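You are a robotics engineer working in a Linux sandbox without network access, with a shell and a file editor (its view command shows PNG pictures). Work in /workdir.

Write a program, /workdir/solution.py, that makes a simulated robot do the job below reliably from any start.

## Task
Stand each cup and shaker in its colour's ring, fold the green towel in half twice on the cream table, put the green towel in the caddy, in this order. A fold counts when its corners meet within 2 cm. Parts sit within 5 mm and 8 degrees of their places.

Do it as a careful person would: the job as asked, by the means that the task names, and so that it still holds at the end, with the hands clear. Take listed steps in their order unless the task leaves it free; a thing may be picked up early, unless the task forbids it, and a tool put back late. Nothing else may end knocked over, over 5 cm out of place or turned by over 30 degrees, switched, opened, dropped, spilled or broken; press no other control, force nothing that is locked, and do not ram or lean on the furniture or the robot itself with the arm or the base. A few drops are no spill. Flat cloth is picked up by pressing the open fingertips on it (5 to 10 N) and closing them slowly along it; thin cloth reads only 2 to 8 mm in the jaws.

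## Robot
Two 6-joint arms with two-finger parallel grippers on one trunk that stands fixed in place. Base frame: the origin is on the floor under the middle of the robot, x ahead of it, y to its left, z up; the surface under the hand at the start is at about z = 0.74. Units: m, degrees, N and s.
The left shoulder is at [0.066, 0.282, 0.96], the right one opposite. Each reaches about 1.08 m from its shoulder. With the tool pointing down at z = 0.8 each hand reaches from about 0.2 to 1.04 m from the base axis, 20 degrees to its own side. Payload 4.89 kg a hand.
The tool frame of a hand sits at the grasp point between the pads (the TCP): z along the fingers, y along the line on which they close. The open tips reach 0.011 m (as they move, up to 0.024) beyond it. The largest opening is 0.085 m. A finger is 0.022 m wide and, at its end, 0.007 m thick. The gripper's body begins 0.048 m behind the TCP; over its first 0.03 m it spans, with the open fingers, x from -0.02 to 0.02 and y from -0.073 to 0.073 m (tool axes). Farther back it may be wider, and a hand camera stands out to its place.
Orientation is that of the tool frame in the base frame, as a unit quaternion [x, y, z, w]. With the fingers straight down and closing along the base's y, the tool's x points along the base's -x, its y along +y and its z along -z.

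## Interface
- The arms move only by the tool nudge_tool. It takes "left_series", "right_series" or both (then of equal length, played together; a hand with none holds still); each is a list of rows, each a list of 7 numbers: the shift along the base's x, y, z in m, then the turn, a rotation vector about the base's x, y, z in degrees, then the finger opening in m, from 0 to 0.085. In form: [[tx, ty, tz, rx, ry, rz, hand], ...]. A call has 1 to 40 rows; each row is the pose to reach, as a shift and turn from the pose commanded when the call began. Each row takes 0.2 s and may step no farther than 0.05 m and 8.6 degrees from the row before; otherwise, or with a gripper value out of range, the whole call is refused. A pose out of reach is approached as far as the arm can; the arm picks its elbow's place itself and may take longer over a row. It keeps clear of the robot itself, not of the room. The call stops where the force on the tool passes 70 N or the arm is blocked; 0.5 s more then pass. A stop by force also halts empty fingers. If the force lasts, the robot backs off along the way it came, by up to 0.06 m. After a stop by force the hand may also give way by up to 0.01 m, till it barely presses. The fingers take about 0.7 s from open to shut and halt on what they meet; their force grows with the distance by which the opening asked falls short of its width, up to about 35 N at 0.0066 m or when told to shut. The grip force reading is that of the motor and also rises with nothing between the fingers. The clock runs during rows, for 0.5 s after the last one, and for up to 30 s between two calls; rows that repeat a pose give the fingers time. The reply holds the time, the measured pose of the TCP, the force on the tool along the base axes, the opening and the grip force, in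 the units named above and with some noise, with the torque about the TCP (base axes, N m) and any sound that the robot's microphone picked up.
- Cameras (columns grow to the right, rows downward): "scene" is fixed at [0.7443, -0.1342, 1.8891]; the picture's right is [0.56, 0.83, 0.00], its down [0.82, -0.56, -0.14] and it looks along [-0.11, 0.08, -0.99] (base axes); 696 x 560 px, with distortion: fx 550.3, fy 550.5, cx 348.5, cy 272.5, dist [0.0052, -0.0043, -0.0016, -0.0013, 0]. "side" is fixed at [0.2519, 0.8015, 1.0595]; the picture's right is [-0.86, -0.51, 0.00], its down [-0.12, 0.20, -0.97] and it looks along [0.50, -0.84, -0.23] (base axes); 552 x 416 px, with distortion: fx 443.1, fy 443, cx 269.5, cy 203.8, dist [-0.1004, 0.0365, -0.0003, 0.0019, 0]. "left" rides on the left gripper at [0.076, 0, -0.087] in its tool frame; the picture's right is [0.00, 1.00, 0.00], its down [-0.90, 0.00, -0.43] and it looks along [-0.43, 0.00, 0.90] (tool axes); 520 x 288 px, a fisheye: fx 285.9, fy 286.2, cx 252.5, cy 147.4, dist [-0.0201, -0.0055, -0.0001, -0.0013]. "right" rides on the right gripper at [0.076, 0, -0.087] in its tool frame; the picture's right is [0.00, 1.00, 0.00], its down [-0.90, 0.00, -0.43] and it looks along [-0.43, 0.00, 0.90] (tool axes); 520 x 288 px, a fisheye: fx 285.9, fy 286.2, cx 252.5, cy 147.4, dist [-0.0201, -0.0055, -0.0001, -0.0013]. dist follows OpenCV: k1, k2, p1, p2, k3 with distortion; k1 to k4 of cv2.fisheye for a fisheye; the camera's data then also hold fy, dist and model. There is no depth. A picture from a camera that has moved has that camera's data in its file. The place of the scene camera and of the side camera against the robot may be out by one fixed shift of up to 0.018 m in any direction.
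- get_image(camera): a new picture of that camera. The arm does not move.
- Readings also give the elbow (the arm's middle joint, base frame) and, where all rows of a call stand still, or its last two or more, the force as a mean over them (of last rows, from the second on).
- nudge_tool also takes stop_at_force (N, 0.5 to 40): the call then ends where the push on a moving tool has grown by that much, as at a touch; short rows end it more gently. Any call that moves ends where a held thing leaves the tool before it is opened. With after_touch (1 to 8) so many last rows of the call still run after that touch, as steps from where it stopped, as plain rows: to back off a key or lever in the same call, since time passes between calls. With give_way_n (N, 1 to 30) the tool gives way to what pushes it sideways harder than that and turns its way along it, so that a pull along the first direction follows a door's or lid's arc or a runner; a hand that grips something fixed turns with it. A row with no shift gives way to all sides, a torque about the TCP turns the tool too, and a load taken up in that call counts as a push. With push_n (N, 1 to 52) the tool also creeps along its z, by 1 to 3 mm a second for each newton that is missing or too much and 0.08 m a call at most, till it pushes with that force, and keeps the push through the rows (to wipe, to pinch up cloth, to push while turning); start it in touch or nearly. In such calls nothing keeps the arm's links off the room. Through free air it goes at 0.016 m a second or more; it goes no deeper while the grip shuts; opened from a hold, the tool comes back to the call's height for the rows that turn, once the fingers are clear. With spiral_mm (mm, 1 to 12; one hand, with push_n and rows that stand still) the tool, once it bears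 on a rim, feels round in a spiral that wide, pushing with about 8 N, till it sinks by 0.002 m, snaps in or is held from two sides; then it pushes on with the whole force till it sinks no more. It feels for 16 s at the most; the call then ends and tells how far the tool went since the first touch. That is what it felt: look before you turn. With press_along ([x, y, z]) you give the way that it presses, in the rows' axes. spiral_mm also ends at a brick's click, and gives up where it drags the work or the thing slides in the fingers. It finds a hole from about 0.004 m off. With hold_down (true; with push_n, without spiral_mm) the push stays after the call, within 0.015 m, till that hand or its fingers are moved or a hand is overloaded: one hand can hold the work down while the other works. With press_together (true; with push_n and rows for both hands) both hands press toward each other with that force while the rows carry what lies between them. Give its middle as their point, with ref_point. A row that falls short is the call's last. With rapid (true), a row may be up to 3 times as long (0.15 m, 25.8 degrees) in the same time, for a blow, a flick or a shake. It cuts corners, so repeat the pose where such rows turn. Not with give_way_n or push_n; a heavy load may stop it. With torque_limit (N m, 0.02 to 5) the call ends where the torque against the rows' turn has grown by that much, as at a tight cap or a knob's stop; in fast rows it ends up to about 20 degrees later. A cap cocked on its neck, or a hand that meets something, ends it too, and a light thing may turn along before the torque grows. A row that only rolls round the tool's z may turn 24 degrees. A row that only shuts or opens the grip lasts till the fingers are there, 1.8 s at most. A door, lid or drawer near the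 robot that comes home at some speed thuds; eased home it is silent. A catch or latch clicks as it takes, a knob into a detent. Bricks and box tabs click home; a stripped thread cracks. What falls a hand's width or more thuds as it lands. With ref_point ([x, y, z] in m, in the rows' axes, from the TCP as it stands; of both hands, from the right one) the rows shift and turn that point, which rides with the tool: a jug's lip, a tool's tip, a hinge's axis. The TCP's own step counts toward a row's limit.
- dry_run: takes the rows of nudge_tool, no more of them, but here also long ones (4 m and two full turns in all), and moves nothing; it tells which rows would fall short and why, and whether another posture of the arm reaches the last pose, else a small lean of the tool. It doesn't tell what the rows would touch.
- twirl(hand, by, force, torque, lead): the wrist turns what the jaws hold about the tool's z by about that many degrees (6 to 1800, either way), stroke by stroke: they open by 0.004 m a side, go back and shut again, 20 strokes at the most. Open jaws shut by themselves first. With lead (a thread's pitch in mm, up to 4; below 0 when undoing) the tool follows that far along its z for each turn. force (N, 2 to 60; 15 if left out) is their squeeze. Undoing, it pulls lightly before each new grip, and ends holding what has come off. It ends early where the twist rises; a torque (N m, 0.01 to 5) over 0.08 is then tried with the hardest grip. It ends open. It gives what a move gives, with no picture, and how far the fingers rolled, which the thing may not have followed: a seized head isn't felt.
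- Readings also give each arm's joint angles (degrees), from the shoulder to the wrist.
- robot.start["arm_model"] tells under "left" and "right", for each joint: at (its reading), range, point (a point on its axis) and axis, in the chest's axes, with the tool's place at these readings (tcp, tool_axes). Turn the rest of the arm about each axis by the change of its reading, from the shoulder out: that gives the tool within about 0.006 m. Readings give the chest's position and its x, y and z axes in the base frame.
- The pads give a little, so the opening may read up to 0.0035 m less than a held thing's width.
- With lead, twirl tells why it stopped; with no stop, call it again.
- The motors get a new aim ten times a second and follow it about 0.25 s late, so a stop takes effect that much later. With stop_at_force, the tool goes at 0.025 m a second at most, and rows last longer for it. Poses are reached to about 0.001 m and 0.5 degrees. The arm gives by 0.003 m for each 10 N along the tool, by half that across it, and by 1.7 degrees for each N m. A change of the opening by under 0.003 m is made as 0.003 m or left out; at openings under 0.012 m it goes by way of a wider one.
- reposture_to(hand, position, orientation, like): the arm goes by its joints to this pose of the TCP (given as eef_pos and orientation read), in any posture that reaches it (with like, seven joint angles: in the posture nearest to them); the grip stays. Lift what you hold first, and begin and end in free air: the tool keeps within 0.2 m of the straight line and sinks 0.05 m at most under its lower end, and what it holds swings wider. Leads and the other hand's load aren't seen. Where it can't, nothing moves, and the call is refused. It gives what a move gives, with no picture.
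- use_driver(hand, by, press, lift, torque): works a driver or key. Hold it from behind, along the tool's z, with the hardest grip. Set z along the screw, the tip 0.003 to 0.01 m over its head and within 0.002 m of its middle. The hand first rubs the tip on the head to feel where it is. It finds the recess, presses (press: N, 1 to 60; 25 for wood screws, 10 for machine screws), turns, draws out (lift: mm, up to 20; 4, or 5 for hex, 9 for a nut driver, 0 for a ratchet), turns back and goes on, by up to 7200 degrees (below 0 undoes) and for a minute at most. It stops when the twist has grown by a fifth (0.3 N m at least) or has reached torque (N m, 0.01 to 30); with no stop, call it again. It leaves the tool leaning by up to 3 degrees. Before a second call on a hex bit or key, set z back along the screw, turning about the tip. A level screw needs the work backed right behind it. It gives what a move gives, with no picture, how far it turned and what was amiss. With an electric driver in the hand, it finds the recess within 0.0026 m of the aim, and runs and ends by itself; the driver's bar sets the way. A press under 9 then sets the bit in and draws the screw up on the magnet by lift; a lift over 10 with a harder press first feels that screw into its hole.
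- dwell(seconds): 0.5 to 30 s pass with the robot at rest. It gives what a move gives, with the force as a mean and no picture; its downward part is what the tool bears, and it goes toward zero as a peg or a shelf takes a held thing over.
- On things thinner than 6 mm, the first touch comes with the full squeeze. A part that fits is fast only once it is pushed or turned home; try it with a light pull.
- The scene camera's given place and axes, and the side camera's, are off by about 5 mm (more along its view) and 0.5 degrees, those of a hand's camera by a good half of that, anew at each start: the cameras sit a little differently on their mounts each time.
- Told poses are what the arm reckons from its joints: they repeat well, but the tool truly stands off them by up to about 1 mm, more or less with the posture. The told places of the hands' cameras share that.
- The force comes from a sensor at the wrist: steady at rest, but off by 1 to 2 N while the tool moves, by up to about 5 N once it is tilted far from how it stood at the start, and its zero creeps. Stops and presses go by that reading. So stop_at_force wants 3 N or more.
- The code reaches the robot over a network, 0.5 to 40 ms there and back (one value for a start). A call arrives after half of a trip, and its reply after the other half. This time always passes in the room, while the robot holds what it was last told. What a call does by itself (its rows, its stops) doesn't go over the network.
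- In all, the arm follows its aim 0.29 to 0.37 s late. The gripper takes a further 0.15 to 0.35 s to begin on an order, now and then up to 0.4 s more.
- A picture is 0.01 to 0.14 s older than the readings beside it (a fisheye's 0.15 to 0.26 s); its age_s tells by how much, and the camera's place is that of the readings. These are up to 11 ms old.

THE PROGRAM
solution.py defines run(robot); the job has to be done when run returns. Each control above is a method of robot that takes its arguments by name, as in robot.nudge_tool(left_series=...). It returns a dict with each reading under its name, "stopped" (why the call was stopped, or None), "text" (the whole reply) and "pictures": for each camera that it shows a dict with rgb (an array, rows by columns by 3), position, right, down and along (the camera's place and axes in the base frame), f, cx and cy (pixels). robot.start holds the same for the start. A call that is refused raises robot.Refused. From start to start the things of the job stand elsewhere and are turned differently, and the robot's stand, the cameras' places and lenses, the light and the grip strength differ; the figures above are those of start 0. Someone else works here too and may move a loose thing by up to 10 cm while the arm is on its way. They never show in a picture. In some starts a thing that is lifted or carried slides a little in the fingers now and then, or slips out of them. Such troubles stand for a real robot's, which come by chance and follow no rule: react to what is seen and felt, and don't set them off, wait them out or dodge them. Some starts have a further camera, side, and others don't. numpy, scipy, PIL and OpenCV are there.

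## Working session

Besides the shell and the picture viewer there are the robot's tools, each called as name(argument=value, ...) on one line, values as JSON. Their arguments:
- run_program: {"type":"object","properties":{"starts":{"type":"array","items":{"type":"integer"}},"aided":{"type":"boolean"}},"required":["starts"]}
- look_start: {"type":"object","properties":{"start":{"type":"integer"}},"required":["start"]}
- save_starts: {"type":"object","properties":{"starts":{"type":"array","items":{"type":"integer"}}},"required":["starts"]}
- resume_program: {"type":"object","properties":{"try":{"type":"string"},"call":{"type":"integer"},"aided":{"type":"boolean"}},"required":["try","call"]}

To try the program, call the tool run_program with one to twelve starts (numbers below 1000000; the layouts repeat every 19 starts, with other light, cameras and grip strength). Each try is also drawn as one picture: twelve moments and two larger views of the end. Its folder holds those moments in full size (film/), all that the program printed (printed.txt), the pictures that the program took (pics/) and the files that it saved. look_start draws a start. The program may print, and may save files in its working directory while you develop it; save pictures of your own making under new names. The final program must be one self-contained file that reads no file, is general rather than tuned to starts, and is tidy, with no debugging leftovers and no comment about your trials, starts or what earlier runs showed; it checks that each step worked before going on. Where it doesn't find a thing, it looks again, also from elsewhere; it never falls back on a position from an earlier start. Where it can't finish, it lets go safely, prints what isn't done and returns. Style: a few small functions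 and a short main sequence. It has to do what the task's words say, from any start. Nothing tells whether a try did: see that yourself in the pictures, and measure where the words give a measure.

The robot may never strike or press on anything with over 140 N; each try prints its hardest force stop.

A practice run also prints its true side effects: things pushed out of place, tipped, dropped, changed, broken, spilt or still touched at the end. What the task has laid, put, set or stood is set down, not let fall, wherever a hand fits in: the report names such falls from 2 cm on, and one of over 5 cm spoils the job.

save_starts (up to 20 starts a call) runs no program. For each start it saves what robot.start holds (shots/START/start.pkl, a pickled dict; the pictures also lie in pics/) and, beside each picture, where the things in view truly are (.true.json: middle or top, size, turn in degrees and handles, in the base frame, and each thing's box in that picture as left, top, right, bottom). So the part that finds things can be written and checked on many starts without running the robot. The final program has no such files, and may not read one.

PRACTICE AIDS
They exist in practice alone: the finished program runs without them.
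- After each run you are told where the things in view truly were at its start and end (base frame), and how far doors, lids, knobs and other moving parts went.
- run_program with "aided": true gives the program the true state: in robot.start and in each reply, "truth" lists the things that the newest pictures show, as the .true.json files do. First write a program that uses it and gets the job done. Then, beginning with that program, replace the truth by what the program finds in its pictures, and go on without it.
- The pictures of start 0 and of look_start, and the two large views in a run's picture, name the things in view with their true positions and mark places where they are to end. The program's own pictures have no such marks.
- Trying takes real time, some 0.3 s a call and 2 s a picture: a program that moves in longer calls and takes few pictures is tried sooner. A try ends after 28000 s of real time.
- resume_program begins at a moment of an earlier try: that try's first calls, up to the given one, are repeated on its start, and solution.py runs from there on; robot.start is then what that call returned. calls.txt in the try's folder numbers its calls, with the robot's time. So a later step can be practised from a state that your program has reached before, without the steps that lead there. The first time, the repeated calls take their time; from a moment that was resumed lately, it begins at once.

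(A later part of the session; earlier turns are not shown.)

run_program(starts=[0,1,2,3,4,5,6,7,8,9,11,13], aided=true)

```text
start 0: the program ran to its end; ended at 535 s after 247 calls; force stops 0; side effects: none; picture: runs/022_start0/film.png
truly, at the start (base frame, m): red picnic cup middle [0.746, 0.391, 0.783], turned -90.0 degrees; yellow picnic cup middle [0.576, 0.391, 0.783], turned -90.0 degrees; blue picnic cup middle [0.885, 0.379, 0.78], turned 60.0 degrees; orange picnic cup middle [0.661, 0.391, 0.783], turned -90.0 degrees; salt shaker middle [0.726, 0.213, 0.756], turned -1.0 degrees; pepper shaker middle [0.842, 0.274, 0.784], turned 76.0 degrees; herb shaker middle [0.576, 0.306, 0.784], turned -90.0 degrees; spice shaker middle [0.778, 0.325, 0.784], turned 13.0 degrees; green towel middle [0.666, 0.052, 0.762], its own corners [[0.666, 0.12, 0.741], [0.765, -0.012, 0.743], [0.693, 0.018, 0.794], [0.605, 0.182, 0.741]], 24% lying open; cream table top [0.639, -0.039, 0.74], turned 90.0 degrees; caddy top [0.642, -0.429, 0.746], turned -90.0 degrees; cup board middle [0.704, 0.351, 0.744], turned -90.0 degrees; caddy middle [0.704, -0.429, 0.758], turned -90.0 degrees; green outlet valve middle [0.689, 0.665, 0.757], turned -90.0 degrees
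truly, at the end (base frame, m): red picnic cup middle [0.746, 0.391, 0.783], turned -90.0 degrees; yellow picnic cup middle [0.576, 0.391, 0.783], turned -90.0 degrees; blue picnic cup middle [0.885, 0.379, 0.78], turned 60.0 degrees; orange picnic cup middle [0.661, 0.391, 0.783], turned -90.0 degrees; salt shaker middle [0.726, 0.213, 0.756], turned -1.0 degrees; pepper shaker middle [0.842, 0.274, 0.784], turned 76.0 degrees; herb shaker middle [0.576, 0.306, 0.784], turned -90.0 degrees; spice shaker middle [0.778, 0.325, 0.784], turned 13.0 degrees; green towel middle [0.639, -0.004, 0.742], its own corners [[0.405, -0.146, 0.756], [0.863, -0.168, 0.748], [0.866, 0.147, 0.741], [0.428, 0.179, 0.741]], 94% lying open; cream table top [0.639, -0.039, 0.74], turned 90.0 degrees; caddy top [0.642, -0.429, 0.746], turned -90.0 degrees; cup board middle [0.704, 0.351, 0.744], turned -90.0 degrees; caddy middle [0.704, -0.429, 0.758], turned -90.0 degrees

start 1: the program ran to its end; ended at 404 s after 190 calls; force stops 1, the hardest at 70 N; side effects: picnic towel is still touched; picture: runs/022_start1/film.png
truly, at the start (base frame, m): red picnic cup middle [0.777, 0.386, 0.783], turned -91.0 degrees; yellow picnic cup middle [0.607, 0.389, 0.783], turned -91.0 degrees; blue picnic cup middle [0.862, 0.384, 0.783], turned -91.0 degrees; orange picnic cup middle [0.698, 0.363, 0.783], turned 80.0 degrees; salt shaker middle [0.691, 0.303, 0.784], turned -91.0 degrees; pepper shaker middle [0.864, 0.27, 0.784], turned -142.0 degrees; herb shaker middle [0.632, 0.297, 0.784], turned -155.0 degrees; spice shaker middle [0.796, 0.312, 0.784], turned 156.0 degrees; green towel middle [0.699, -0.051, 0.763], its own corners [[0.741, 0.027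, 0.741], [0.79, -0.123, 0.742], [0.714, -0.108, 0.81], [0.62, 0.071, 0.742]], 24% lying open; cream table top [0.639, -0.039, 0.74], turned 90.0 degrees; caddy top [0.642, -0.429, 0.746], turned -90.0 degrees; cup board middle [0.734, 0.347, 0.744], turned -91.0 degrees; caddy middle [0.704, -0.429, 0.758], turned -90.0 degrees
truly, at the end (base frame, m): red picnic cup middle [0.777, 0.386, 0.783], turned -91.0 degrees; yellow picnic cup middle [0.607, 0.389, 0.783], turned -91.0 degrees; blue picnic cup middle [0.862, 0.384, 0.783], turned -91.0 degrees; orange picnic cup middle [0.698, 0.363, 0.783], turned 80.0 degrees; salt shaker middle [0.691, 0.303, 0.784], turned -91.0 degrees; pepper shaker middle [0.864, 0.27, 0.784], turned -142.0 degrees; herb shaker middle [0.632, 0.297, 0.784], turned -155.0 degrees; spice shaker middle [0.796, 0.312, 0.784], turned 156.0 degrees; green towel middle [0.28, 0.119, 0.967], its own corners [[0.274, 0.123, 0.949], [0.228, 0.161, 0.706], [0.331, 0.134, 0.79], [0.329, 0.16, 1.184]], 11% lying open; cream table top [0.639, -0.039, 0.74], turned 90.0 degrees; caddy top [0.642, -0.429, 0.746], turned -90.0 degrees

start 2: the program ran to its end; ended at 364 s after 159 calls; force stops 0; side effects: none; picture: runs/022_start2/film.png
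truly, at the start (base frame, m): red picnic cup middle [0.702, 0.319, 0.783], turned -93.0 degrees; yellow picnic cup middle [0.532, 0.327, 0.783], turned -93.0 degrees; blue picnic cup middle [0.773, 0.338, 0.783], turned 85.0 degrees; orange picnic cup middle [0.617, 0.323, 0.783], turned -93.0 degrees; salt shaker middle [0.582, 0.249, 0.784], turned -10.0 degrees; pepper shaker middle [0.787, 0.21, 0.784], turned 5.0 degrees; herb shaker middle [0.528, 0.242, 0.784], turned -93.0 degrees; spice shaker middle [0.721, 0.255, 0.784], turned 70.0 degrees; green towel middle [0.665, -0.093, 0.762], its own corners [[0.695, -0.024, 0.741], [0.749, -0.178, 0.744], [0.688, -0.137, 0.783], [0.649, 0.045, 0.741]], 25% lying open; cream table top [0.589, -0.139, 0.74], turned 90.0 degrees; caddy top [0.592, -0.529, 0.746], turned -90.0 degrees; cup board middle [0.658, 0.281, 0.744], turned -93.0 degrees; green outlet valve middle [0.639, 0.565, 0.757], turned -90.0 degrees; chrome valve cover middle [0.709, 0.565, 0.759], turned -90.0 degrees; orange plunger middle [0.844, 0.565, 0.797], turned -90.0 degrees; yellow ball cage middle [0.639, 0.645, 0.759], turned -90.0 degrees
truly, at the end (base frame, m): red picnic cup middle [0.702, 0.319, 0.783], turned -93.0 degrees; yellow picnic cup middle [0.532, 0.327, 0.783], turned -93.0 degrees; blue picnic cup middle [0.773, 0.338, 0.783], turned 85.0 degrees; orange picnic cup middle [0.617, 0.323, 0.783], turned -93.0 degrees; salt shaker middle [0.582, 0.249, 0.784], turned -10.0 degrees; pepper shaker middle [0.787, 0.21, 0.784], turned 5.0 degrees; herb shaker middle [0.528, 0.242, 0.784], turned -93.0 degrees; spice shaker middle [0.721, 0.255, 0.784], turned 70.0 degrees; green towel middle [0.635, -0.087, 0.742], its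 own corners [[0.856, -0.268, 0.749], [0.41, -0.217, 0.741], [0.423, 0.096, 0.753], [0.829, 0.034, 0.741]], 93% lying open; cream table top [0.589, -0.139, 0.74], turned 90.0 degrees; caddy top [0.592, -0.529, 0.746], turned -90.0 degrees; cup board middle [0.658, 0.281, 0.744], turned -93.0 degrees; caddy middle [0.654, -0.529, 0.758], turned -90.0 degrees

start 3: the program ran to its end; ended at 306 s after 161 calls; force stops 0; side effects: none; picture: runs/022_start3/film.png
truly, at the start (base frame, m): red picnic cup middle [0.744, 0.344, 0.781], turned 112.0 degrees; yellow picnic cup middle [0.576, 0.343, 0.781], turned 170.0 degrees; blue picnic cup middle [0.864, 0.287, 0.783], turned -81.0 degrees; orange picnic cup middle [0.661, 0.291, 0.783], turned -90.0 degrees; salt shaker middle [0.627, 0.222, 0.784], turned -13.0 degrees; pepper shaker middle [0.831, 0.206, 0.784], turned -90.0 degrees; herb shaker middle [0.592, 0.115, 0.756], turned 0.0 degrees; spice shaker middle [0.78, 0.112, 0.756], turned -178.0 degrees; green towel middle [0.731, -0.136, 0.762], its own corners [[0.741, -0.062, 0.746], [0.825, -0.203, 0.746], [0.761, -0.186, 0.793], [0.697, -0.008, 0.741]], 22% lying open; cream table top [0.639, -0.139, 0.74], turned 90.0 degrees; caddy top [0.642, -0.529, 0.746], turned -90.0 degrees; cup board middle [0.704, 0.251, 0.744], turned -90.0 degrees; caddy middle [0.704, -0.529, 0.758], turned -90.0 degrees
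truly, at the end (base frame, m): red picnic cup middle [0.744, 0.344, 0.781], turned 112.0 degrees; yellow picnic cup middle [0.576, 0.343, 0.781], turned 170.0 degrees; blue picnic cup middle [0.864, 0.287, 0.783], turned -81.0 degrees; orange picnic cup middle [0.661, 0.291, 0.783], turned -90.0 degrees; salt shaker middle [0.627, 0.222, 0.784], turned -13.0 degrees; pepper shaker middle [0.831, 0.206, 0.784], turned -90.0 degrees; herb shaker middle [0.595, 0.115, 0.756], turned 0.0 degrees; spice shaker middle [0.78, 0.112, 0.756], turned -178.0 degrees; green towel middle [0.612, -0.399, 0.757], its own corners [[0.526, -0.174, 0.75], [0.533, -0.502, 0.779], [0.681, -0.597, 0.747], [0.446, -0.286, 0.749]], 44% lying open; cream table top [0.639, -0.139, 0.74], turned 90.0 degrees; caddy top [0.642, -0.529, 0.746], turned -90.0 degrees; caddy middle [0.704, -0.529, 0.758], turned -90.0 degrees; cup board middle [0.704, 0.251, 0.744], turned -90.0 degrees; green outlet valve middle [0.689, 0.565, 0.757], turned -90.0 degrees

start 4: the program ran to its end; ended at 412 s after 187 calls; force stops 0; side effects: none; picture: runs/022_start4/film.png
truly, at the start (base frame, m): red picnic cup middle [0.746, 0.291, 0.783], turned -90.0 degrees; yellow picnic cup middle [0.576, 0.291, 0.783], turned -90.0 degrees; blue picnic cup middle [0.854, 0.274, 0.783], turned -73.0 degrees; orange picnic cup middle [0.661, 0.291, 0.783], turned -90.0 degrees; salt shaker middle [0.635, 0.118, 0.756], turned 180.0 degrees; pepper shaker middle [0.863, 0.12, 0.756], turned 0.0 degrees; herb shaker middle [0.535, 0.096, 0.776], turned -54.0 degrees; spice shaker middle [0.7, 0.209, 0.784], turned 36.0 degrees; green towel middle [0.712, -0.085, 0.762], its own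 corners [[0.694, -0.012, 0.748], [0.825, -0.098, 0.743], [0.756, -0.181, 0.759], [0.578, -0.002, 0.741]], 24% lying open; cream table top [0.639, -0.139, 0.74], turned 90.0 degrees; caddy top [0.642, -0.529, 0.746], turned -90.0 degrees; caddy middle [0.704, -0.529, 0.758], turned -90.0 degrees; cup board middle [0.704, 0.251, 0.744], turned -90.0 degrees
truly, at the end (base frame, m): red picnic cup middle [0.746, 0.291, 0.783], turned -90.0 degrees; yellow picnic cup middle [0.576, 0.291, 0.783], turned -90.0 degrees; blue picnic cup middle [0.854, 0.274, 0.783], turned -73.0 degrees; orange picnic cup middle [0.661, 0.291, 0.783], turned -90.0 degrees; salt shaker middle [0.635, 0.118, 0.756], turned 180.0 degrees; pepper shaker middle [0.863, 0.12, 0.756], turned 0.0 degrees; herb shaker middle [0.542, 0.103, 0.776], turned -57.0 degrees; spice shaker middle [0.7, 0.209, 0.784], turned 36.0 degrees; green towel middle [0.637, -0.108, 0.742], its own corners [[0.397, 0.056, 0.748], [0.861, 0.057, 0.745], [0.871, -0.266, 0.749], [0.426, -0.26, 0.741]], 95% lying open; cream table top [0.639, -0.139, 0.74], turned 90.0 degrees; caddy top [0.642, -0.529, 0.746], turned -90.0 degrees; cup board middle [0.704, 0.251, 0.744], turned -90.0 degrees; caddy middle [0.704, -0.529, 0.758], turned -90.0 degrees

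start 5: the program ran to its end; ended at 419 s after 208 calls; force stops 0; side effects: none; picture: runs/022_start5/film.png
truly, at the start (base frame, m): red picnic cup middle [0.745, 0.447, 0.78], turned -172.0 degrees; yellow picnic cup middle [0.621, 0.416, 0.783], turned 117.0 degrees; blue picnic cup middle [0.842, 0.447, 0.78], turned 84.0 degrees; orange picnic cup middle [0.731, 0.355, 0.783], turned 177.0 degrees; salt shaker middle [0.798, 0.376, 0.784], turned -165.0 degrees; pepper shaker middle [0.803, 0.211, 0.756], turned 1.0 degrees; herb shaker middle [0.482, 0.288, 0.756], turned -90.0 degrees; spice shaker middle [0.737, 0.225, 0.756], turned 2.0 degrees; green towel middle [0.708, -0.006, 0.759], its own corners [[0.734, 0.066, 0.741], [0.815, -0.035, 0.745], [0.74, -0.05, 0.791], [0.621, 0.097, 0.742]], 24% lying open; cream table top [0.639, -0.039, 0.74], turned 90.0 degrees; caddy top [0.642, -0.429, 0.746], turned -90.0 degrees; cup board middle [0.704, 0.351, 0.744], turned -90.0 degrees; green outlet valve middle [0.689, 0.665, 0.757], turned -90.0 degrees; chrome valve cover middle [0.759, 0.665, 0.759], turned -90.0 degrees
truly, at the end (base frame, m): red picnic cup middle [0.745, 0.447, 0.78], turned -172.0 degrees; yellow picnic cup middle [0.621, 0.416, 0.783], turned 117.0 degrees; blue picnic cup middle [0.842, 0.447, 0.78], turned 84.0 degrees; orange picnic cup middle [0.731, 0.355, 0.783], turned 177.0 degrees; salt shaker middle [0.798, 0.376, 0.784], turned -165.0 degrees; pepper shaker middle [0.803, 0.211, 0.756], turned 1.0 degrees; herb shaker middle [0.482, 0.288, 0.756], turned -90.0 degrees; spice shaker middle [0.737, 0.225, 0.756], turned 2.0 degrees; green towel middle [0.648, -0.447, 0.752], its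 own corners [[0.557, -0.332, 0.747], [0.548, -0.314, 0.747], [0.616, -0.313, 0.747], [0.581, -0.368, 0.747]], 29% lying open; cream table top [0.639, -0.039, 0.74], turned 90.0 degrees; caddy top [0.642, -0.429, 0.746], turned -90.0 degrees; caddy middle [0.704, -0.429, 0.758], turned -90.0 degrees; cup board middle [0.704, 0.351, 0.744], turned -90.0 degrees

start 6: the program ran to its end; ended at 568 s after 264 calls; force stops 1, the hardest at 70 N; side effects: picnic towel is still touched; picture: runs/022_start6/film.png
truly, at the start (base frame, m): red picnic cup middle [0.752, 0.282, 0.783], turned 172.0 degrees; yellow picnic cup middle [0.597, 0.222, 0.783], turned -82.0 degrees; blue picnic cup middle [0.849, 0.259, 0.783], turned -82.0 degrees; orange picnic cup middle [0.681, 0.234, 0.783], turned -82.0 degrees; salt shaker middle [0.72, 0.123, 0.784], turned 34.0 degrees; pepper shaker middle [0.877, 0.199, 0.784], turned 68.0 degrees; herb shaker middle [0.78, 0.209, 0.784], turned -1.0 degrees; spice shaker middle [0.812, 0.161, 0.784], turned -55.0 degrees; green towel middle [0.725, -0.101, 0.762], its own corners [[0.782, -0.037, 0.741], [0.8, -0.18, 0.745], [0.739, -0.14, 0.799], [0.705, 0.039, 0.741]], 24% lying open; cream table top [0.639, -0.189, 0.74], turned 90.0 degrees; caddy top [0.642, -0.579, 0.746], turned -90.0 degrees; caddy middle [0.704, -0.579, 0.758], turned -90.0 degrees
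truly, at the end (base frame, m): red picnic cup middle [0.752, 0.282, 0.783], turned 172.0 degrees; yellow picnic cup middle [0.597, 0.222, 0.783], turned -82.0 degrees; blue picnic cup middle [0.849, 0.259, 0.783], turned -82.0 degrees; orange picnic cup middle [0.681, 0.234, 0.783], turned -82.0 degrees; salt shaker middle [0.72, 0.123, 0.784], turned 34.0 degrees; pepper shaker middle [0.877, 0.199, 0.784], turned 68.0 degrees; herb shaker middle [0.78, 0.209, 0.784], turned -1.0 degrees; spice shaker middle [0.812, 0.161, 0.784], turned -55.0 degrees; green towel middle [0.563, -0.182, 0.751], its own corners [[0.481, -0.153, 0.754], [0.39, -0.179, 0.741], [0.598, -0.003, 0.801], [0.601, -0.014, 0.747]], 42% lying open; cream table top [0.639, -0.189, 0.74], turned 90.0 degrees; caddy top [0.642, -0.579, 0.746], turned -90.0 degrees; cup board middle [0.729, 0.201, 0.744], turned -82.0 degrees; folded blue t-shirt middle [0.704, 0.241, 0.534], turned -91.0 degrees; locker tray middle [0.699, 0.241, 0.532], turned -90.0 degrees

start 7: the program ran to its end; ended at 389 s after 179 calls; force stops 0; side effects: none; picture: runs/022_start7/film.png
truly, at the start (base frame, m): red picnic cup middle [0.701, 0.466, 0.783], turned 30.0 degrees; yellow picnic cup middle [0.526, 0.441, 0.783], turned -90.0 degrees; blue picnic cup middle [0.831, 0.431, 0.781], turned 49.0 degrees; orange picnic cup middle [0.612, 0.495, 0.78], turned -111.0 degrees; salt shaker middle [0.686, 0.332, 0.784], turned -58.0 degrees; pepper shaker middle [0.775, 0.266, 0.756], turned 180.0 degrees; herb shaker middle [0.544, 0.374, 0.784], turned -179.0 degrees; spice shaker middle [0.694, 0.39, 0.784], turned -166.0 degrees; green towel middle [0.692, 0.011, 0.76], its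 own corners [[0.713, 0.078, 0.746], [0.797, -0.039, 0.744], [0.724, -0.025, 0.786], [0.614, 0.132, 0.741]], 26% lying open; cream table top [0.589, 0.011, 0.74], turned 90.0 degrees; caddy top [0.592, -0.379, 0.746], turned -90.0 degrees; cup board middle [0.654, 0.401, 0.744], turned -90.0 degrees; caddy middle [0.654, -0.379, 0.758], turned -90.0 degrees
truly, at the end (base frame, m): red picnic cup middle [0.701, 0.466, 0.783], turned 30.0 degrees; yellow picnic cup middle [0.526, 0.441, 0.783], turned -90.0 degrees; blue picnic cup middle [0.831, 0.431, 0.781], turned 49.0 degrees; orange picnic cup middle [0.612, 0.495, 0.78], turned -111.0 degrees; salt shaker middle [0.686, 0.332, 0.784], turned -58.0 degrees; pepper shaker middle [0.775, 0.266, 0.756], turned 180.0 degrees; herb shaker middle [0.544, 0.374, 0.784], turned -179.0 degrees; spice shaker middle [0.694, 0.39, 0.784], turned -166.0 degrees; green towel middle [0.631, 0.05, 0.742], its own corners [[0.859, -0.122, 0.758], [0.411, -0.093, 0.741], [0.4, 0.227, 0.741], [0.87, 0.2, 0.747]], 97% lying open; cream table top [0.589, 0.011, 0.74], turned 90.0 degrees; caddy top [0.592, -0.379, 0.746], turned -90.0 degrees; cup board middle [0.654, 0.401, 0.744], turned -90.0 degrees; caddy middle [0.654, -0.379, 0.758], turned -90.0 degrees

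start 8: the program ran to its end; ended at 338 s after 169 calls; force stops 0; side effects: picnic towel is still touched; picture: runs/022_start8/film.png
truly, at the start (base frame, m): red picnic cup middle [0.793, 0.394, 0.783], turned -7.0 degrees; yellow picnic cup middle [0.574, 0.413, 0.783], turned -13.0 degrees; blue picnic cup middle [0.868, 0.376, 0.783], turned -178.0 degrees; orange picnic cup middle [0.665, 0.443, 0.781], turned 66.0 degrees; salt shaker middle [0.627, 0.296, 0.784], turned 58.0 degrees; pepper shaker middle [0.831, 0.306, 0.784], turned -90.0 degrees; herb shaker middle [0.576, 0.306, 0.784], turned -90.0 degrees; spice shaker middle [0.759, 0.219, 0.756], turned -1.0 degrees; green towel middle [0.685, -0.034, 0.762], its own corners [[0.723, 0.029, 0.747], [0.756, -0.122, 0.742], [0.687, -0.1, 0.801], [0.649, 0.121, 0.741]], 24% lying open; cream table top [0.639, -0.039, 0.74], turned 90.0 degrees; caddy top [0.642, -0.429, 0.746], turned -90.0 degrees; cup board middle [0.704, 0.351, 0.744], turned -90.0 degrees; caddy middle [0.704, -0.429, 0.758], turned -90.0 degrees
truly, at the end (base frame, m): red picnic cup middle [0.793, 0.394, 0.783], turned -7.0 degrees; yellow picnic cup middle [0.574, 0.413, 0.783], turned -13.0 degrees; blue picnic cup middle [0.868, 0.376, 0.783], turned -178.0 degrees; orange picnic cup middle [0.665, 0.443, 0.781], turned 66.0 degrees; salt shaker middle [0.627, 0.296, 0.784], turned 58.0 degrees; pepper shaker middle [0.831, 0.306, 0.784], turned -90.0 degrees; herb shaker middle [0.576, 0.306, 0.784], turned -90.0 degrees; spice shaker middle [0.759, 0.219, 0.756], turned -1.0 degrees; green towel middle [0.626, 0.001, 0.743], its own corners [[0.866, -0.162, 0.742], [0.398, -0.153,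 0.741], [0.404, 0.154, 0.775], [0.847, 0.174, 0.741]], 93% lying open; cream table top [0.639, -0.039, 0.74], turned 90.0 degrees; caddy top [0.642, -0.429, 0.746], turned -90.0 degrees; cup board middle [0.704, 0.351, 0.744], turned -90.0 degrees; caddy middle [0.704, -0.429, 0.758], turned -90.0 degrees

start 9: the program ran to its end; ended at 351 s after 140 calls; force stops 0; side effects: none; picture: runs/022_start9/film.png
truly, at the start (base frame, m): red picnic cup middle [0.695, 0.433, 0.783], turned -87.0 degrees; yellow picnic cup middle [0.525, 0.425, 0.783], turned -87.0 degrees; blue picnic cup middle [0.829, 0.475, 0.781], turned 171.0 degrees; orange picnic cup middle [0.603, 0.463, 0.783], turned -147.0 degrees; salt shaker middle [0.583, 0.34, 0.784], turned 91.0 degrees; pepper shaker middle [0.805, 0.372, 0.784], turned -115.0 degrees; herb shaker middle [0.529, 0.34, 0.784], turned -87.0 degrees; spice shaker middle [0.666, 0.344, 0.784], turned 165.0 degrees; green towel middle [0.657, 0.007, 0.762], its own corners [[0.661, 0.093, 0.741], [0.773, -0.023, 0.744], [0.706, -0.024, 0.791], [0.544, 0.117, 0.741]], 25% lying open; cream table top [0.589, 0.011, 0.74], turned 90.0 degrees; caddy top [0.592, -0.379, 0.746], turned -90.0 degrees; cup board middle [0.655, 0.391, 0.744], turned -87.0 degrees; green outlet valve middle [0.639, 0.715, 0.757], turned -90.0 degrees; chrome valve cover middle [0.709, 0.715, 0.759], turned -90.0 degrees
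truly, at the end (base frame, m): red picnic cup middle [0.695, 0.433, 0.783], turned -87.0 degrees; yellow picnic cup middle [0.525, 0.425, 0.783], turned -87.0 degrees; blue picnic cup middle [0.829, 0.475, 0.781], turned 171.0 degrees; orange picnic cup middle [0.603, 0.463, 0.783], turned -147.0 degrees; salt shaker middle [0.583, 0.34, 0.784], turned 91.0 degrees; pepper shaker middle [0.805, 0.372, 0.784], turned -115.0 degrees; herb shaker middle [0.529, 0.34, 0.784], turned -87.0 degrees; spice shaker middle [0.666, 0.344, 0.784], turned 165.0 degrees; green towel middle [0.62, 0.065, 0.741], its own corners [[0.849, -0.099, 0.749], [0.395, -0.077, 0.741], [0.394, 0.244, 0.741], [0.856, 0.21, 0.751]], 98% lying open; cream table top [0.589, 0.011, 0.74], turned 90.0 degrees; caddy top [0.592, -0.379, 0.746], turned -90.0 degrees; cup board middle [0.655, 0.391, 0.744], turned -87.0 degrees; caddy middle [0.654, -0.379, 0.758], turned -90.0 degrees

start 11: the program ran to its end; ended at 399 s after 184 calls; force stops 0; side effects: picnic towel is still touched; picture: runs/022_start11/film.png
truly, at the start (base frame, m): red picnic cup middle [0.82, 0.471, 0.783], turned -138.0 degrees; yellow picnic cup middle [0.628, 0.439, 0.783], turned -89.0 degrees; blue picnic cup middle [0.917, 0.481, 0.783], turned -18.0 degrees; orange picnic cup middle [0.713, 0.441, 0.783], turned -89.0 degrees; salt shaker middle [0.692, 0.264, 0.756], turned 179.0 degrees; pepper shaker middle [0.865, 0.381, 0.784], turned 66.0 degrees; herb shaker middle [0.708, 0.379, 0.784], turned -110.0 degrees; spice shaker middle [0.766, 0.369, 0.784], turned -79.0 degrees; green towel middle [0.738, 0.013, 0.762], its own corners [[0.73, 0.093, 0.75], [0.852, 0.001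, 0.743], [0.794, -0.029, 0.793], [0.619, 0.103, 0.741]], 24% lying open; cream table top [0.689, 0.011, 0.74], turned 90.0 degrees; caddy top [0.692, -0.379, 0.746], turned -90.0 degrees; cup board middle [0.757, 0.401, 0.744], turned -89.0 degrees; caddy middle [0.754, -0.379, 0.758], turned -90.0 degrees; green outlet valve middle [0.739, 0.715, 0.757], turned -90.0 degrees; chrome valve cover middle [0.809, 0.715, 0.759], turned -90.0 degrees; yellow ball cage middle [0.739, 0.795, 0.759], turned -90.0 degrees
truly, at the end (base frame, m): red picnic cup middle [0.82, 0.471, 0.783], turned -138.0 degrees; yellow picnic cup middle [0.628, 0.439, 0.783], turned -89.0 degrees; blue picnic cup middle [0.917, 0.481, 0.783], turned -18.0 degrees; orange picnic cup middle [0.713, 0.441, 0.783], turned -89.0 degrees; salt shaker middle [0.741, 0.264, 0.756], turned -1.0 degrees; pepper shaker middle [0.865, 0.381, 0.784], turned 66.0 degrees; herb shaker middle [0.708, 0.379, 0.784], turned -110.0 degrees; spice shaker middle [0.766, 0.369, 0.784], turned -79.0 degrees; green towel middle [0.553, 0.021, 0.749], its own corners [[0.421, -0.024, 0.749], [0.362, 0.035, 0.741], [0.603, 0.211, 0.801], [0.593, 0.173, 0.746]], 46% lying open; cream table top [0.689, 0.011, 0.74], turned 90.0 degrees; caddy top [0.692, -0.379, 0.746], turned -90.0 degrees; cup board middle [0.757, 0.401, 0.744], turned -89.0 degrees

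start 13: the program ran to its end; ended at 441 s after 201 calls; force stops 1, the hardest at 70 N; side effects: picnic towel is still touched; picture: runs/022_start13/film.png
truly, at the start (base frame, m): red picnic cup middle [0.863, 0.195, 0.783], turned -108.0 degrees; yellow picnic cup middle [0.716, 0.298, 0.781], turned 87.0 degrees; blue picnic cup middle [0.96, 0.195, 0.783], turned -67.0 degrees; orange picnic cup middle [0.782, 0.221, 0.783], turned -108.0 degrees; salt shaker middle [0.726, 0.168, 0.784], turned -7.0 degrees; pepper shaker middle [0.625, 0.093, 0.756], turned -18.0 degrees; herb shaker middle [0.784, 0.129, 0.784], turned -180.0 degrees; spice shaker middle [0.689, 0.127, 0.784], turned 79.0 degrees; green towel middle [0.798, -0.204, 0.763], its own corners [[0.803, -0.128, 0.741], [0.911, -0.25, 0.743], [0.806, -0.22, 0.797], [0.715, -0.073, 0.741]], 26% lying open; cream table top [0.739, -0.189, 0.74], turned 90.0 degrees; caddy top [0.742, -0.579, 0.746], turned -90.0 degrees; cup board middle [0.81, 0.17, 0.744], turned -108.0 degrees
truly, at the end (base frame, m): red picnic cup middle [0.863, 0.195, 0.783], turned -108.0 degrees; yellow picnic cup middle [0.716, 0.298, 0.781], turned 87.0 degrees; blue picnic cup middle [0.96, 0.195, 0.783], turned -67.0 degrees; orange picnic cup middle [0.782, 0.221, 0.783], turned -108.0 degrees; salt shaker middle [0.726, 0.168, 0.784], turned -7.0 degrees; pepper shaker middle [0.625, 0.093, 0.756], turned -18.0 degrees; herb shaker middle [0.784, 0.129, 0.784], turned -180.0 degrees; spice shaker middle [0.689, 0.127, 0.784], turned 79.0 degrees; green towel middle [0.639, -0.153, 0.747], its own corners [[0.667, 0.023, 0.803], [0.716, 0.018, 0.753], [0.459, -0.173, 0.741],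 [0.425, -0.177, 0.741]], 49% lying open; cream table top [0.739, -0.189, 0.74], turned 90.0 degrees; caddy top [0.742, -0.579, 0.746], turned -90.0 degrees; cup board middle [0.81, 0.17, 0.744], turned -108.0 degrees
```

```bash
cd /workdir; for s in 0 1 2 3 4 5 6 7 8 9 11 13; do echo "--- $s"; grep -E '^(NOTE|STATE|EDGE|PAIR|LIFTED|LANDED|STOW|MISHAP)' runs/022_start$s/log.txt | cut -c1-260; done
```

```text
--- 0
STATE 0 area 0.24 [14, 37, 11, 46] [-273, -145, -265, -110] true [-307.0, -250.0, -286.0, -241.0] z [0, 2, 53, 0]
NOTE tail left 0.78 0.3866 [0.324, 0.038]
NOTE span 0.4909
NOTE tail right 0.8802 0.3689 [0.394, -0.06]
NOTE span 0.5067
NOTE ear left -54.318245 0.6646 [-0.048, -0.196] [0.642, -0.104]
NOTE ear left -54.367188 0.782 [-0.018, -0.192] [0.672, -0.1]
NOTE ear left -53.98457 0.7853 [-0.016, -0.194] [0.674, -0.102]
NOTE ear2 0.7769 0.4357 [0.678, -0.112]
STATE 0 area 0.54 [5, 23, 1, 9] [-169, -43, -139, -71] true [-248.0, -36.0, -172.0, -23.0] z [2, 0, 0, 0]
NOTE tail right 0.6112 0.4455 [0.452, 0.016]
NOTE span 0.51
NOTE ear right 36.304512 0.7847 [-0.016, 0.014] [0.674, -0.094]
NOTE ear2 0.7458 0.2897 [0.672, -0.104]
STATE 0 area 0.94 [1, 1, 11, 4] [-10, 5, -6, -42] true [-6.0, -4.0, -41.0, -13.0] z [3, 4, 0, 2]
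EDGE (0.024, 0.062) {'held': 0.015, 'slack': 0.008, 'landing': (0.016, 0.012), 'z': 0.777} [4, 4]
NOTE lower 0 [-39.2893, 8.4365] 0.626 [0.0, -0.0] 0.0
NOTE lower 0 [-36.4609, 5.6081] 0.5896 [0.0, -0.0] 0.0
NOTE lower 0 [-40.7035, 4.1939] 0.5663 [0.0, -0.0] 0.0
STATE 1 area 1.07 [8, 16, 4, 31] [-9, 37, 5, 12] true [68, 28, 302, 327, 309, 326] z [21, 7, 0, 0]
LANDED 1 left (2, [-13, 22, 0], [-10, 20, 0]) (3, [13, 12, 14], [18, 15, 0]) right (0, [3, 2, 35], [23, 5, 21]) (1, [-41, 25, 9], [-40, 25, 7])
NOTE tail right 0.7411 0.2999 [0.454, -0.13]
NOTE span 0.4157
NOTE tail left 0.7595 0.4502 [0.464, -0.036]
NOTE span 0.51
NOTE ear right 33.299606 0.7596 [-0.032, -0.006] [0.658, -0.114]
NOTE ear2 0.7074 0.266 [0.656, -0.122]
--- 1
STATE 0 area 0.23 [27, 32, 4, 42] [-254, -172, -233, -140] true [-314.0, -251.0, -270.0, -199.0] z [0, 1, 69, 1]
NOTE tail left 0.7409 0.463 [0.364, -0.044]
NOTE span 0.51
NOTE ear left -37.54577 0.9144 [0.006, -0.021] [0.696, 0.072]
NOTE ear2 0.9015 0.2935 [0.676, 0.088]
STATE 0 area 1.00 [1, 5, 1, 5] [-9, 9, -6, -1] true [-1.0, 10.0, -3.0, -1.0] z [3, 0, 0, 0]
EDGE (0.018, 0.056) {'held': 0.015, 'slack': 0.0, 'landing': (0.016, 0.012), 'z': 0.777} [3, 1]
MISHAP the towel is not in view
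NOTE tail left 0.882 0.483 [0.432, -0.07]
NOTE span 0.51
NOTE ear right 40.138203 0.7639 [-0.024, -0.045] [0.666, -0.152]
NOTE ear2 0.7676 0.2518 [0.648, -0.136]
MISHAP the towel slipped
NOTE tail left 0.7087 0.4021 [0.344, 0.022]
NOTE span 0.5105
NOTE ear left -46.557907 0.9484 [-0.056, -0.037] [0.634, 0.056]
NOTE ear2 0.8982 0.2497 [0.62, 0.086]
MISHAP the towel slipped
NOTE tail left 0.6734 0.4225 [0.332, 0.004]
NOTE span 0.51
NOTE ear left -39.805054 0.8552 [-0.036, -0.009] [0.654, 0.084]
NOTE ear2 0.8394 0.2513 [0.636, 0.104]
MISHAP the towel slipped
--- 2
STATE 0 area 0.23 [20, 33, 13, 15] [-267, -151, -271, -142] true [-309.0, -255.0, -286.0, -245.0] z [0, 3, 42, 0]
NOTE tail left 0.7409 0.422 [0.374, -0.08]
NOTE span 0.5107
NOTE ear left -37.631546 0.914 [-0.042, 0.014] [0.648, 0.014]
NOTE ear2 0.9099 0.2658 [0.654, 0.012]
STATE 0 area 0.83 [1, 1, 1, 17] [-12, -38, -61, -33] true [-2.0, -10.0, -85.0, -20.0] z [11, 0, 0, 0]
NOTE tail right 0.7583 0.4523 [0.442, -0.048]
NOTE span 0.5093
NOTE ear right 30.042166 0.6405 [-0.038, -0.008] [0.652, -0.208]
NOTE ear2 0.5968 0.2708 [0.656, -0.206]
STATE 0 area 0.95 [11, 6, 10, 8] [0, -4, -44, 8] true [-20.0, -14.0, -37.0, -33.0] z [9, 0, 10, 0]
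NOTE tail right 0.7429 0.444 [0.454, -0.058]
NOTE span 0.51
NOTE ear right 30.023947 0.6671 [-0.046, -0.01] [0.644, -0.21]
NOTE ear2 0.5988 0.266 [0.65, -0.206]
--- 3
STATE 0 area 0.21 [15, 53, 2, 31] [-263, -148, -287, -127] true [-308.0, -262.0, -283.0, -258.0] z [5, 5, 52, 0]
NOTE tail right 0.7757 0.411 [0.444, -0.09]
NOTE span 0.51
NOTE ear left -40.502014 0.7601 [-0.016, 0.002] [0.674, 0.002]
NOTE ear2 0.7697 0.2931 [0.67, -0.014]
STATE 0 area 1.00 [1, 3, 2, 3] [-8, 6, -8, -2] true [-1.0, 2.0, 3.0, 5.0] z [1, 0, 0, 0]
EDGE (0.018, 0.056) {'held': 0.015, 'slack': 0.008, 'landing': (0.016, 0.012), 'z': 0.777} [2, 11]
NOTE lower 0 [58.2914, -26.9188] 0.8238 [-36.4609, 14.1909] 0.7349
NOTE lower 0 [46.9777, -38.2325] 0.6331 [-36.4609, 14.1909] 0.7493
NOTE lower 0 [52.6346, -32.5757] 0.7149 [-40.7035, 15.6051] 0.6675
STATE 1 area 1.04 [7, 13, 4, 9] [-2, 6, 11, 10] true [23, 41, 320, 332, 336, 320] z [0, 0, 2, 4]
LANDED 1 left (0, [-6, -6, 13], [12, 2, 0]) (1, [-11, -1, 0], [-11, 0, 0]) right (2, [-20, 27, 5], [-20, 28, 2]) (3, [-3, -3, 29], [18, 14, 4])
PAIR {'inset': 0.038, 'opening': 0.085} [10, 3]
LIFTED [0, 0, 4, 74]
NOTE lower 1 [-44.0, -28.0] 0.904 [-34.0, -16.0] -0.007
NOTE lower 1 [-44.0, -30.0] 0.9438 [-36.0, -16.0] 0.2402
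NOTE lower 1 [-42.0, -28.0] 0.9145 [-38.0, -14.0] 0.0303
STATE 2 area 1.20 [37, 4, 25, 11] [-4, 21, 68, 18] true [155, 245, 67, 199, 249, 99] z [8, 6, 4, 3]
LANDED 2 left (0, [-22, 46, 8], [-22, 46, 8]) (3, [11, 11, 25], [33, 8, 3]) right
STOW [329, 390, 138, 179, 451, 235]
--- 4
STATE 0 area 0.23 [4, 28, 11, 51] [-258, -128, -271, -144] true [-315.0, -220.0, -220.0, -212.0] z [7, 2, 18, 0]
NOTE tail right 0.7068 0.4566 [0.444, -0.044]
NOTE span 0.5097
NOTE ear left -38.220867 0.768 [-0.03, 0.018] [0.66, 0.018]
NOTE ear2 0.7627 0.2909 [0.676, -0.002]
STATE 0 area 1.00 [1, 3, 1, 1] [-11, 8, -7, -6] true [-4.0, 1.0, 4.0, 9.0] z [0, 0, 0, 0]
EDGE (0.018, 0.056) {'held': 0.015, 'slack': 0.008, 'landing': (0.016, 0.012), 'z': 0.777} [2, 2]
NOTE lower 0 [-30.804, -19.8478] 0.6321 [0.0, -0.0] 0.0
NOTE lower 0 [-39.2893, -19.8478] 0.7206 [0.0, -0.0] 0.0
NOTE lower 0 [-39.2893, -19.8478] 0.7573 [0.0, -0.0] 0.0
STATE 1 area 1.04 [20, 10, 2, 7] [5, 2, 14, 5] true [51, 30, 321, 333, 313, 344] z [21, 0, 0, 0]
LANDED 1 left (0, [11, 11, 33], [18, 12, 21]) (1, [-23, 33, 0], [-23, 33, 0]) right (2, [-10, -6, 7], [-9, -5, 0]) (3, [0, 0, 12], [20, 4, 0])
NOTE tail right 0.5716 0.2167 [0.386, -0.286]
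NOTE tail right 0.6562 0.2095 [0.382, -0.294]
NOTE span 0.395
NOTE tail left 0.3121 0.4659 [0.448, -0.126]
NOTE tail left 0.3602 0.4676 [0.484, -0.124]
NOTE tail left 0.4043 0.4638 [0.492, -0.118]
NOTE span 0.5092
NOTE ear right 31.059618 0.7717 [-0.058, -0.008] [0.632, -0.208]
NOTE ear2 0.7563 0.2538 [0.644, -0.218]
--- 5
STATE 0 area 0.23 [8, 39, 13, 46] [-290, -145, -243, -145] true [-343.0, -252.0, -283.0, -211.0] z [0, 4, 50, 1]
NOTE tail left 0.7263 0.4657 [0.38, -0.054]
NOTE span 0.51
NOTE ear left -41.215424 0.9126 [-0.02, -0.014] [0.67, 0.076]
NOTE ear2 0.9177 0.2967 [0.68, 0.084]
STATE 0 area 0.98 [5, 6, 1, 1] [-6, 13, -23, -11] true [-10.0, 10.0, -1.0, -8.0] z [20, 0, 0, 0]
MISHAP the towel was not caught
NOTE tail right 0.8985 0.478 [0.416, 0.048]
NOTE span 0.51
NOTE ear left -36.47767 0.6818 [-0.072, 0.048] [0.618, 0.138]
NOTE ear left -36.594776 0.6983 [-0.07, 0.05] [0.62, 0.14]
NOTE ear2 0.7112 0.2246 [0.632, 0.146]
STATE 0 area 1.00 [3, 20, 6, 6] [-4, -2, -9, 11] true [-5.0, 4.0, -7.0, -42.0] z [0, 0, 0, 1]
EDGE (0.024, 0.062) {'held': 0.015, 'slack': 0.0, 'landing': (0.016, 0.012), 'z': 0.777} [2, 3]
NOTE lower 0 [-20.4193, -7.1198] 0.8827 [-3.4487, -9.8507] 0.8458
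STATE 1 area 0.92 [1, 4, 7, 5] [2, -15, 9, -33] true [16, 15, 328, 307, 313, 322] z [0, 2, 9, 7]
LANDED 1 left (2, [9, 6, 13], [24, -2, 9]) (3, [16, 13, 12], [21, 13, 7]) right (0, [16, 13, 0], [16, 13, 0]) (1, [11, 10, 37], [31, 7, 2])
PAIR {'inset': 0.026, 'opening': 0.065} [5, 4]
LIFTED [61, 64, 9, 7]
NOTE lower 1 [-64.0, 0.0] 0.757 [-78.0, 12.0] 0.6431
NOTE lower 1 [-64.0, -4.0] 0.7247 [-74.0, 10.0] 0.5969
NOTE lower 1 [-60.0, -4.0] 0.7529 [-64.0, 8.0] 0.5867
STATE 2 area 1.13 [1, 8, 5, 9] [-18, 21, 15, 23] true [20, 60, 35, 66, 64, 53] z [0, 0, 0, 0]
LANDED 2 left (0, [5, 3, 7], [16, 0, 0]) (1, [17, 10, 8], [24, 18, 0]) (2, [-41, 27, 1], [-41, 28, 0]) (3, [-10, -23, 0], [-10, -23, 0]) right
STOW [20, 65, 43, 68, 62, 63]
--- 6
STATE 0 area 0.23 [8, 35, 11, 36] [-301, -162, -238, -133] true [-328.0, -255.0, -290.0, -220.0] z [0, 4, 58, 0]
NOTE tail left 0.738 0.4385 [0.446, -0.098]
NOTE span 0.5108
NOTE ear left -32.01593 0.9225 [-0.032, 0.01] [0.658, 0.01]
NOTE ear2 0.922 0.278 [0.666, 0.008]
STATE 0 area 0.94 [1, 4, 10, 2] [-16, -3, -57, 9] true [0.0, 10.0, -12.0, -30.0] z [0, 0, 0, 0]
MISHAP the towel was not caught
NOTE tail left 0.6305 0.4725 [0.498, -0.126]
NOTE span 0.51
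NOTE ear right 38.48932 0.8529 [-0.034, -0.008] [0.656, -0.208]
NOTE ear2 0.9029 0.2797 [0.666, -0.204]
STATE 0 area 0.90 [0, 2, 15, 2] [-10, -23, -9, -39] true [-54.0, -43.0, -1.0, 0.0] z [16, 3, 0, 2]
EDGE (0.024, 0.062) {'held': 0.015, 'slack': 0.0, 'landing': (0.016, 0.012), 'z': 0.777} [2, 10]
MISHAP the towel is not in view
NOTE tail left 0.9482 0.409 [0.486, -0.064]
NOTE span 0.4889
NOTE tail right 0.383 0.3568 [0.444, -0.144]
NOTE tail right 0.4247 0.3614 [0.452, -0.14]
NOTE tail right 0.4807 0.362 [0.458, -0.14]
NOTE span 0.4596
NOTE tail left 0.897 0.3282 [0.438, 0.012]
NOTE span 0.4732
NOTE tail right 0.6522 0.4566 [0.462, -0.046]
NOTE span 0.5099
NOTE ear right 33.557858 0.8878 [-0.036, -0.0] [0.654, -0.2]
NOTE ear2 0.9013 0.2795 [0.662, -0.2]
STATE 0 area 0.88 [11, 2, 4, 5] [-14, -36, -14, -29] true [-36.0, -55.0, -3.0, 0.0] z [5, 1, 3, 3]
EDGE (0.018, 0.056) {'held': 0.015, 'slack': 0.0, 'landing': (0.016, 0.012), 'z': 0.777} [2, 4]
MISHAP the towel is not in view
--- 7
STATE 0 area 0.25 [16, 53, 13, 44] [-253, -134, -248, -120] true [-328.0, -254.0, -280.0, -215.0] z [5, 3, 45, 0]
NOTE tail left 0.9213 0.4449 [0.354, -0.02]
NOTE span 0.5108
NOTE ear left -40.96316 0.9173 [-0.042, -0.041] [0.648, 0.1]
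NOTE ear2 0.921 0.3016 [0.662, 0.104]
STATE 0 area 0.97 [0, 2, 61, 0] [-4, 7, -11, -4] true [-54.0, -80.0, 2.0, 1.0] z [13, 0, 0, 0]
STATE 0 area 1.01 [2, 2, 10, 4] [-6, 9, -1, 2] true [-3.0, 1.0, -9.0, -3.0] z [2, 0, 0, 20]
STATE 0 area 1.00 [7, 6, 2, 3] [-6, 0, -11, 10] true [-1.0, 3.0, -6.0, -11.0] z [5, 0, 0, 18]
EDGE (0.024, 0.062) {'held': 0.015, 'slack': 0.008, 'landing': (0.016, 0.012), 'z': 0.777} [3, 4]
MISHAP the towel is not in view
NOTE tail left 0.53 0.4685 [0.508, -0.04]
NOTE tail left 0.5466 0.4744 [0.51, -0.046]
NOTE tail left 0.6149 0.4753 [0.506, -0.048]
NOTE span 0.51
NOTE ear right 34.926933 0.9188 [-0.052, -0.007] [0.638, -0.066]
NOTE ear2 0.9177 0.2709 [0.654, -0.06]
STATE 0 area 1.00 [12, 3, 1, 3] [-12, -1, -5, 11] true [-24.0, -9.0, 1.0, -3.0] z [17, 0, 0, 7]
--- 8
STATE 0 area 0.23 [13, 44, 12, 20] [-271, -144, -253, -138] true [-317.0, -256.0, -248.0, -210.0] z [6, 1, 60, 0]
NOTE tail left 0.7659 0.4581 [0.388, -0.046]
NOTE span 0.5098
NOTE ear left -35.32979 0.9161 [-0.026, -0.005] [0.664, 0.086]
NOTE ear2 0.9157 0.2818 [0.668, 0.094]
STATE 0 area 0.99 [1, 3, 11, 6] [-6, -9, -10, 12] true [2.0, 9.0, -27.0, 1.0] z [1, 0, 0, 0]
EDGE (0.018, 0.056) {'held': 0.015, 'slack': 0.008, 'landing': (0.016, 0.012), 'z': 0.777} [2, 2]
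NOTE lower 0 [-39.9964, -10.6554] 0.6942 [0.0, -0.0] 0.0
NOTE lower 0 [-41.4106, -12.0696] 0.7729 [0.0, -0.0] 0.0
NOTE lower 0 [-45.6533, -10.6554] 0.7042 [0.0, -0.0] 0.0
STATE 1 area 1.09 [20, 8, 9, 3] [11, 8, 14, 19] true [22, 60, 331, 313, 309, 339] z [0, 0, 0, 0]
LANDED 1 left (2, [6, 6, 13], [28, -1, 0]) (3, [-27, 23, 0], [-27, 23, 0]) right (0, [-13, 3, 9], [-12, 3, 0]) (1, [2, 2, 13], [9, 9, 0])
NOTE tail left 0.9049 0.4697 [0.368, -0.056]
NOTE span 0.5105
NOTE ear right 36.232037 0.9016 [-0.022, -0.005] [0.668, -0.114]
NOTE ear2 0.9 0.2912 [0.672, -0.102]
STATE 0 area 1.00 [2, 4, 1, 4] [-6, -3, -11, 11] true [-1.0, 7.0, -5.0, -3.0] z [6, 0, 0, 8]
MISHAP the towel was not caught
--- 9
STATE 0 area 0.24 [28, 43, 6, 18] [-252, -164, -252, -132] true [-311.0, -261.0, -257.0, -209.0] z [0, 3, 50, 0]
NOTE tail left 0.7543 0.4551 [0.352, -0.03]
NOTE span 0.51
NOTE ear left -37.92967 0.9228 [-0.026, -0.022] [0.664, 0.12]
NOTE ear2 0.9085 0.2929 [0.676, 0.138]
STATE 0 area 0.99 [4, 7, 14, 1] [-9, 16, -13, -11] true [-22.0, -8.0, -13.0, -4.0] z [11, 0, 0, 0]
STATE 0 area 1.00 [14, 7, 5, 5] [2, -3, -20, 12] true [-13.0, -7.0, -14.0, -13.0] z [2, 0, 0, 1]
STATE 0 area 0.98 [14, 5, 13, 0] [-2, 12, -22, -11] true [-24.0, -7.0, -12.0, -25.0] z [3, 0, 0, 19]
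STATE 0 area 1.01 [12, 4, 2, 4] [-2, 0, -3, 7] true [-13.0, -7.0, -1.0, -8.0] z [0, 0, 0, 0]
STATE 0 area 0.99 [13, 4, 9, 3] [-4, -5, -19, 11] true [-16.0, -7.0, -11.0, -19.0] z [3, 0, 0, 19]
--- 11
STATE 0 area 0.23 [10, 25, 22, 12] [-263, -147, -251, -174] true [-319.0, -263.0, -253.0, -217.0] z [9, 2, 52, 0]
NOTE tail left 0.6896 0.4614 [0.386, -0.036]
NOTE span 0.5107
NOTE ear left -38.004562 0.9137 [-0.026, -0.011] [0.664, 0.132]
NOTE ear2 0.9155 0.2951 [0.678, 0.138]
STATE 0 area 0.88 [1, 1, 1, 2] [-11, -19, -2, -59] true [-55.0, -45.0, 0.0, 4.0] z [2, 0, 0, 0]
STATE 0 area 0.89 [11, 1, 2, 5] [-22, -32, -4, -29] true [-66.0, -15.0, -9.0, -0.0] z [6, 10, 0, 6]
NOTE tail left 0.7233 0.4522 [0.428, -0.032]
NOTE span 0.51
NOTE ear left -34.738358 0.7677 [-0.09, 0.021] [0.6, 0.164]
NOTE ear2 0.7856 0.223 [0.618, 0.178]
MISHAP the towel slipped
NOTE tail left 0.7177 0.4597 [0.396, -0.036]
NOTE span 0.51
NOTE ear left -34.826847 0.7624 [-0.074, 0.011] [0.616, 0.154]
NOTE ear2 0.8603 0.2399 [0.634, 0.172]
STATE 0 area 0.90 [1, 1, 16, 3] [-17, -32, -1, -30] true [-41.0, -6.0, -6.0, -17.0] z [3, 0, 0, 8]
EDGE (0.024, 0.062) {'held': 0.015, 'slack': 0.008, 'landing': (0.016, 0.012), 'z': 0.777} [3, 4]
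MISHAP the towel is not in view
--- 13
STATE 0 area 0.25 [21, 26, 10, 34] [-250, -179, -237, -116] true [-309.0, -219.0, -299.0, -224.0] z [0, 2, 56, 0]
NOTE tail right 0.7077 0.4627 [0.544, -0.038]
NOTE span 0.51
NOTE ear left -36.770435 0.7885 [-0.016, -0.014] [0.702, -0.014]
NOTE ear2 0.7793 0.2814 [0.694, 0.0]
STATE 0 area 1.00 [4, 1, 3, 2] [-8, -2, -9, 7] true [0.0, -5.0, -5.0, 6.0] z [0, 1, 0, 7]
MISHAP the towel was not caught
NOTE tail left 0.8173 0.4771 [0.486, -0.136]
NOTE span 0.5089
NOTE ear right 36.840645 0.4927 [-0.024, -0.032] [0.694, -0.232]
NOTE ear right 36.60339 0.5087 [-0.022, -0.032] [0.696, -0.232]
NOTE ear2 0.5388 0.2712 [0.692, -0.218]
STATE 0 area 0.98 [4, 4, 4, 0] [-15, 13, -11, -6] true [-12.0, -7.0, -6.0, 9.0] z [0, 0, 1, 0]
EDGE (0.018, 0.056) {'held': 0.015, 'slack': 0.0, 'landing': (0.016, 0.012), 'z': 0.777} [3, 2]
MISHAP the towel is not in view
NOTE tail left 0.8248 0.4841 [0.466, -0.142]
NOTE span 0.509
NOTE ear right 36.925903 0.4566 [-0.014, -0.01] [0.704, -0.21]
NOTE ear2 0.4064 0.2749 [0.694, -0.214]
STATE 0 area 0.95 [5, 2, 12, 3] [-14, -6, -35, 11] true [-21.0, -30.0, -5.0, 6.0] z [1, 0, 0, 5]
EDGE (0.024, 0.062) {'held': 0.015, 'slack': 0.0, 'landing': (0.016, 0.012), 'z': 0.777} [2, 2]
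MISHAP the towel is not in view
```

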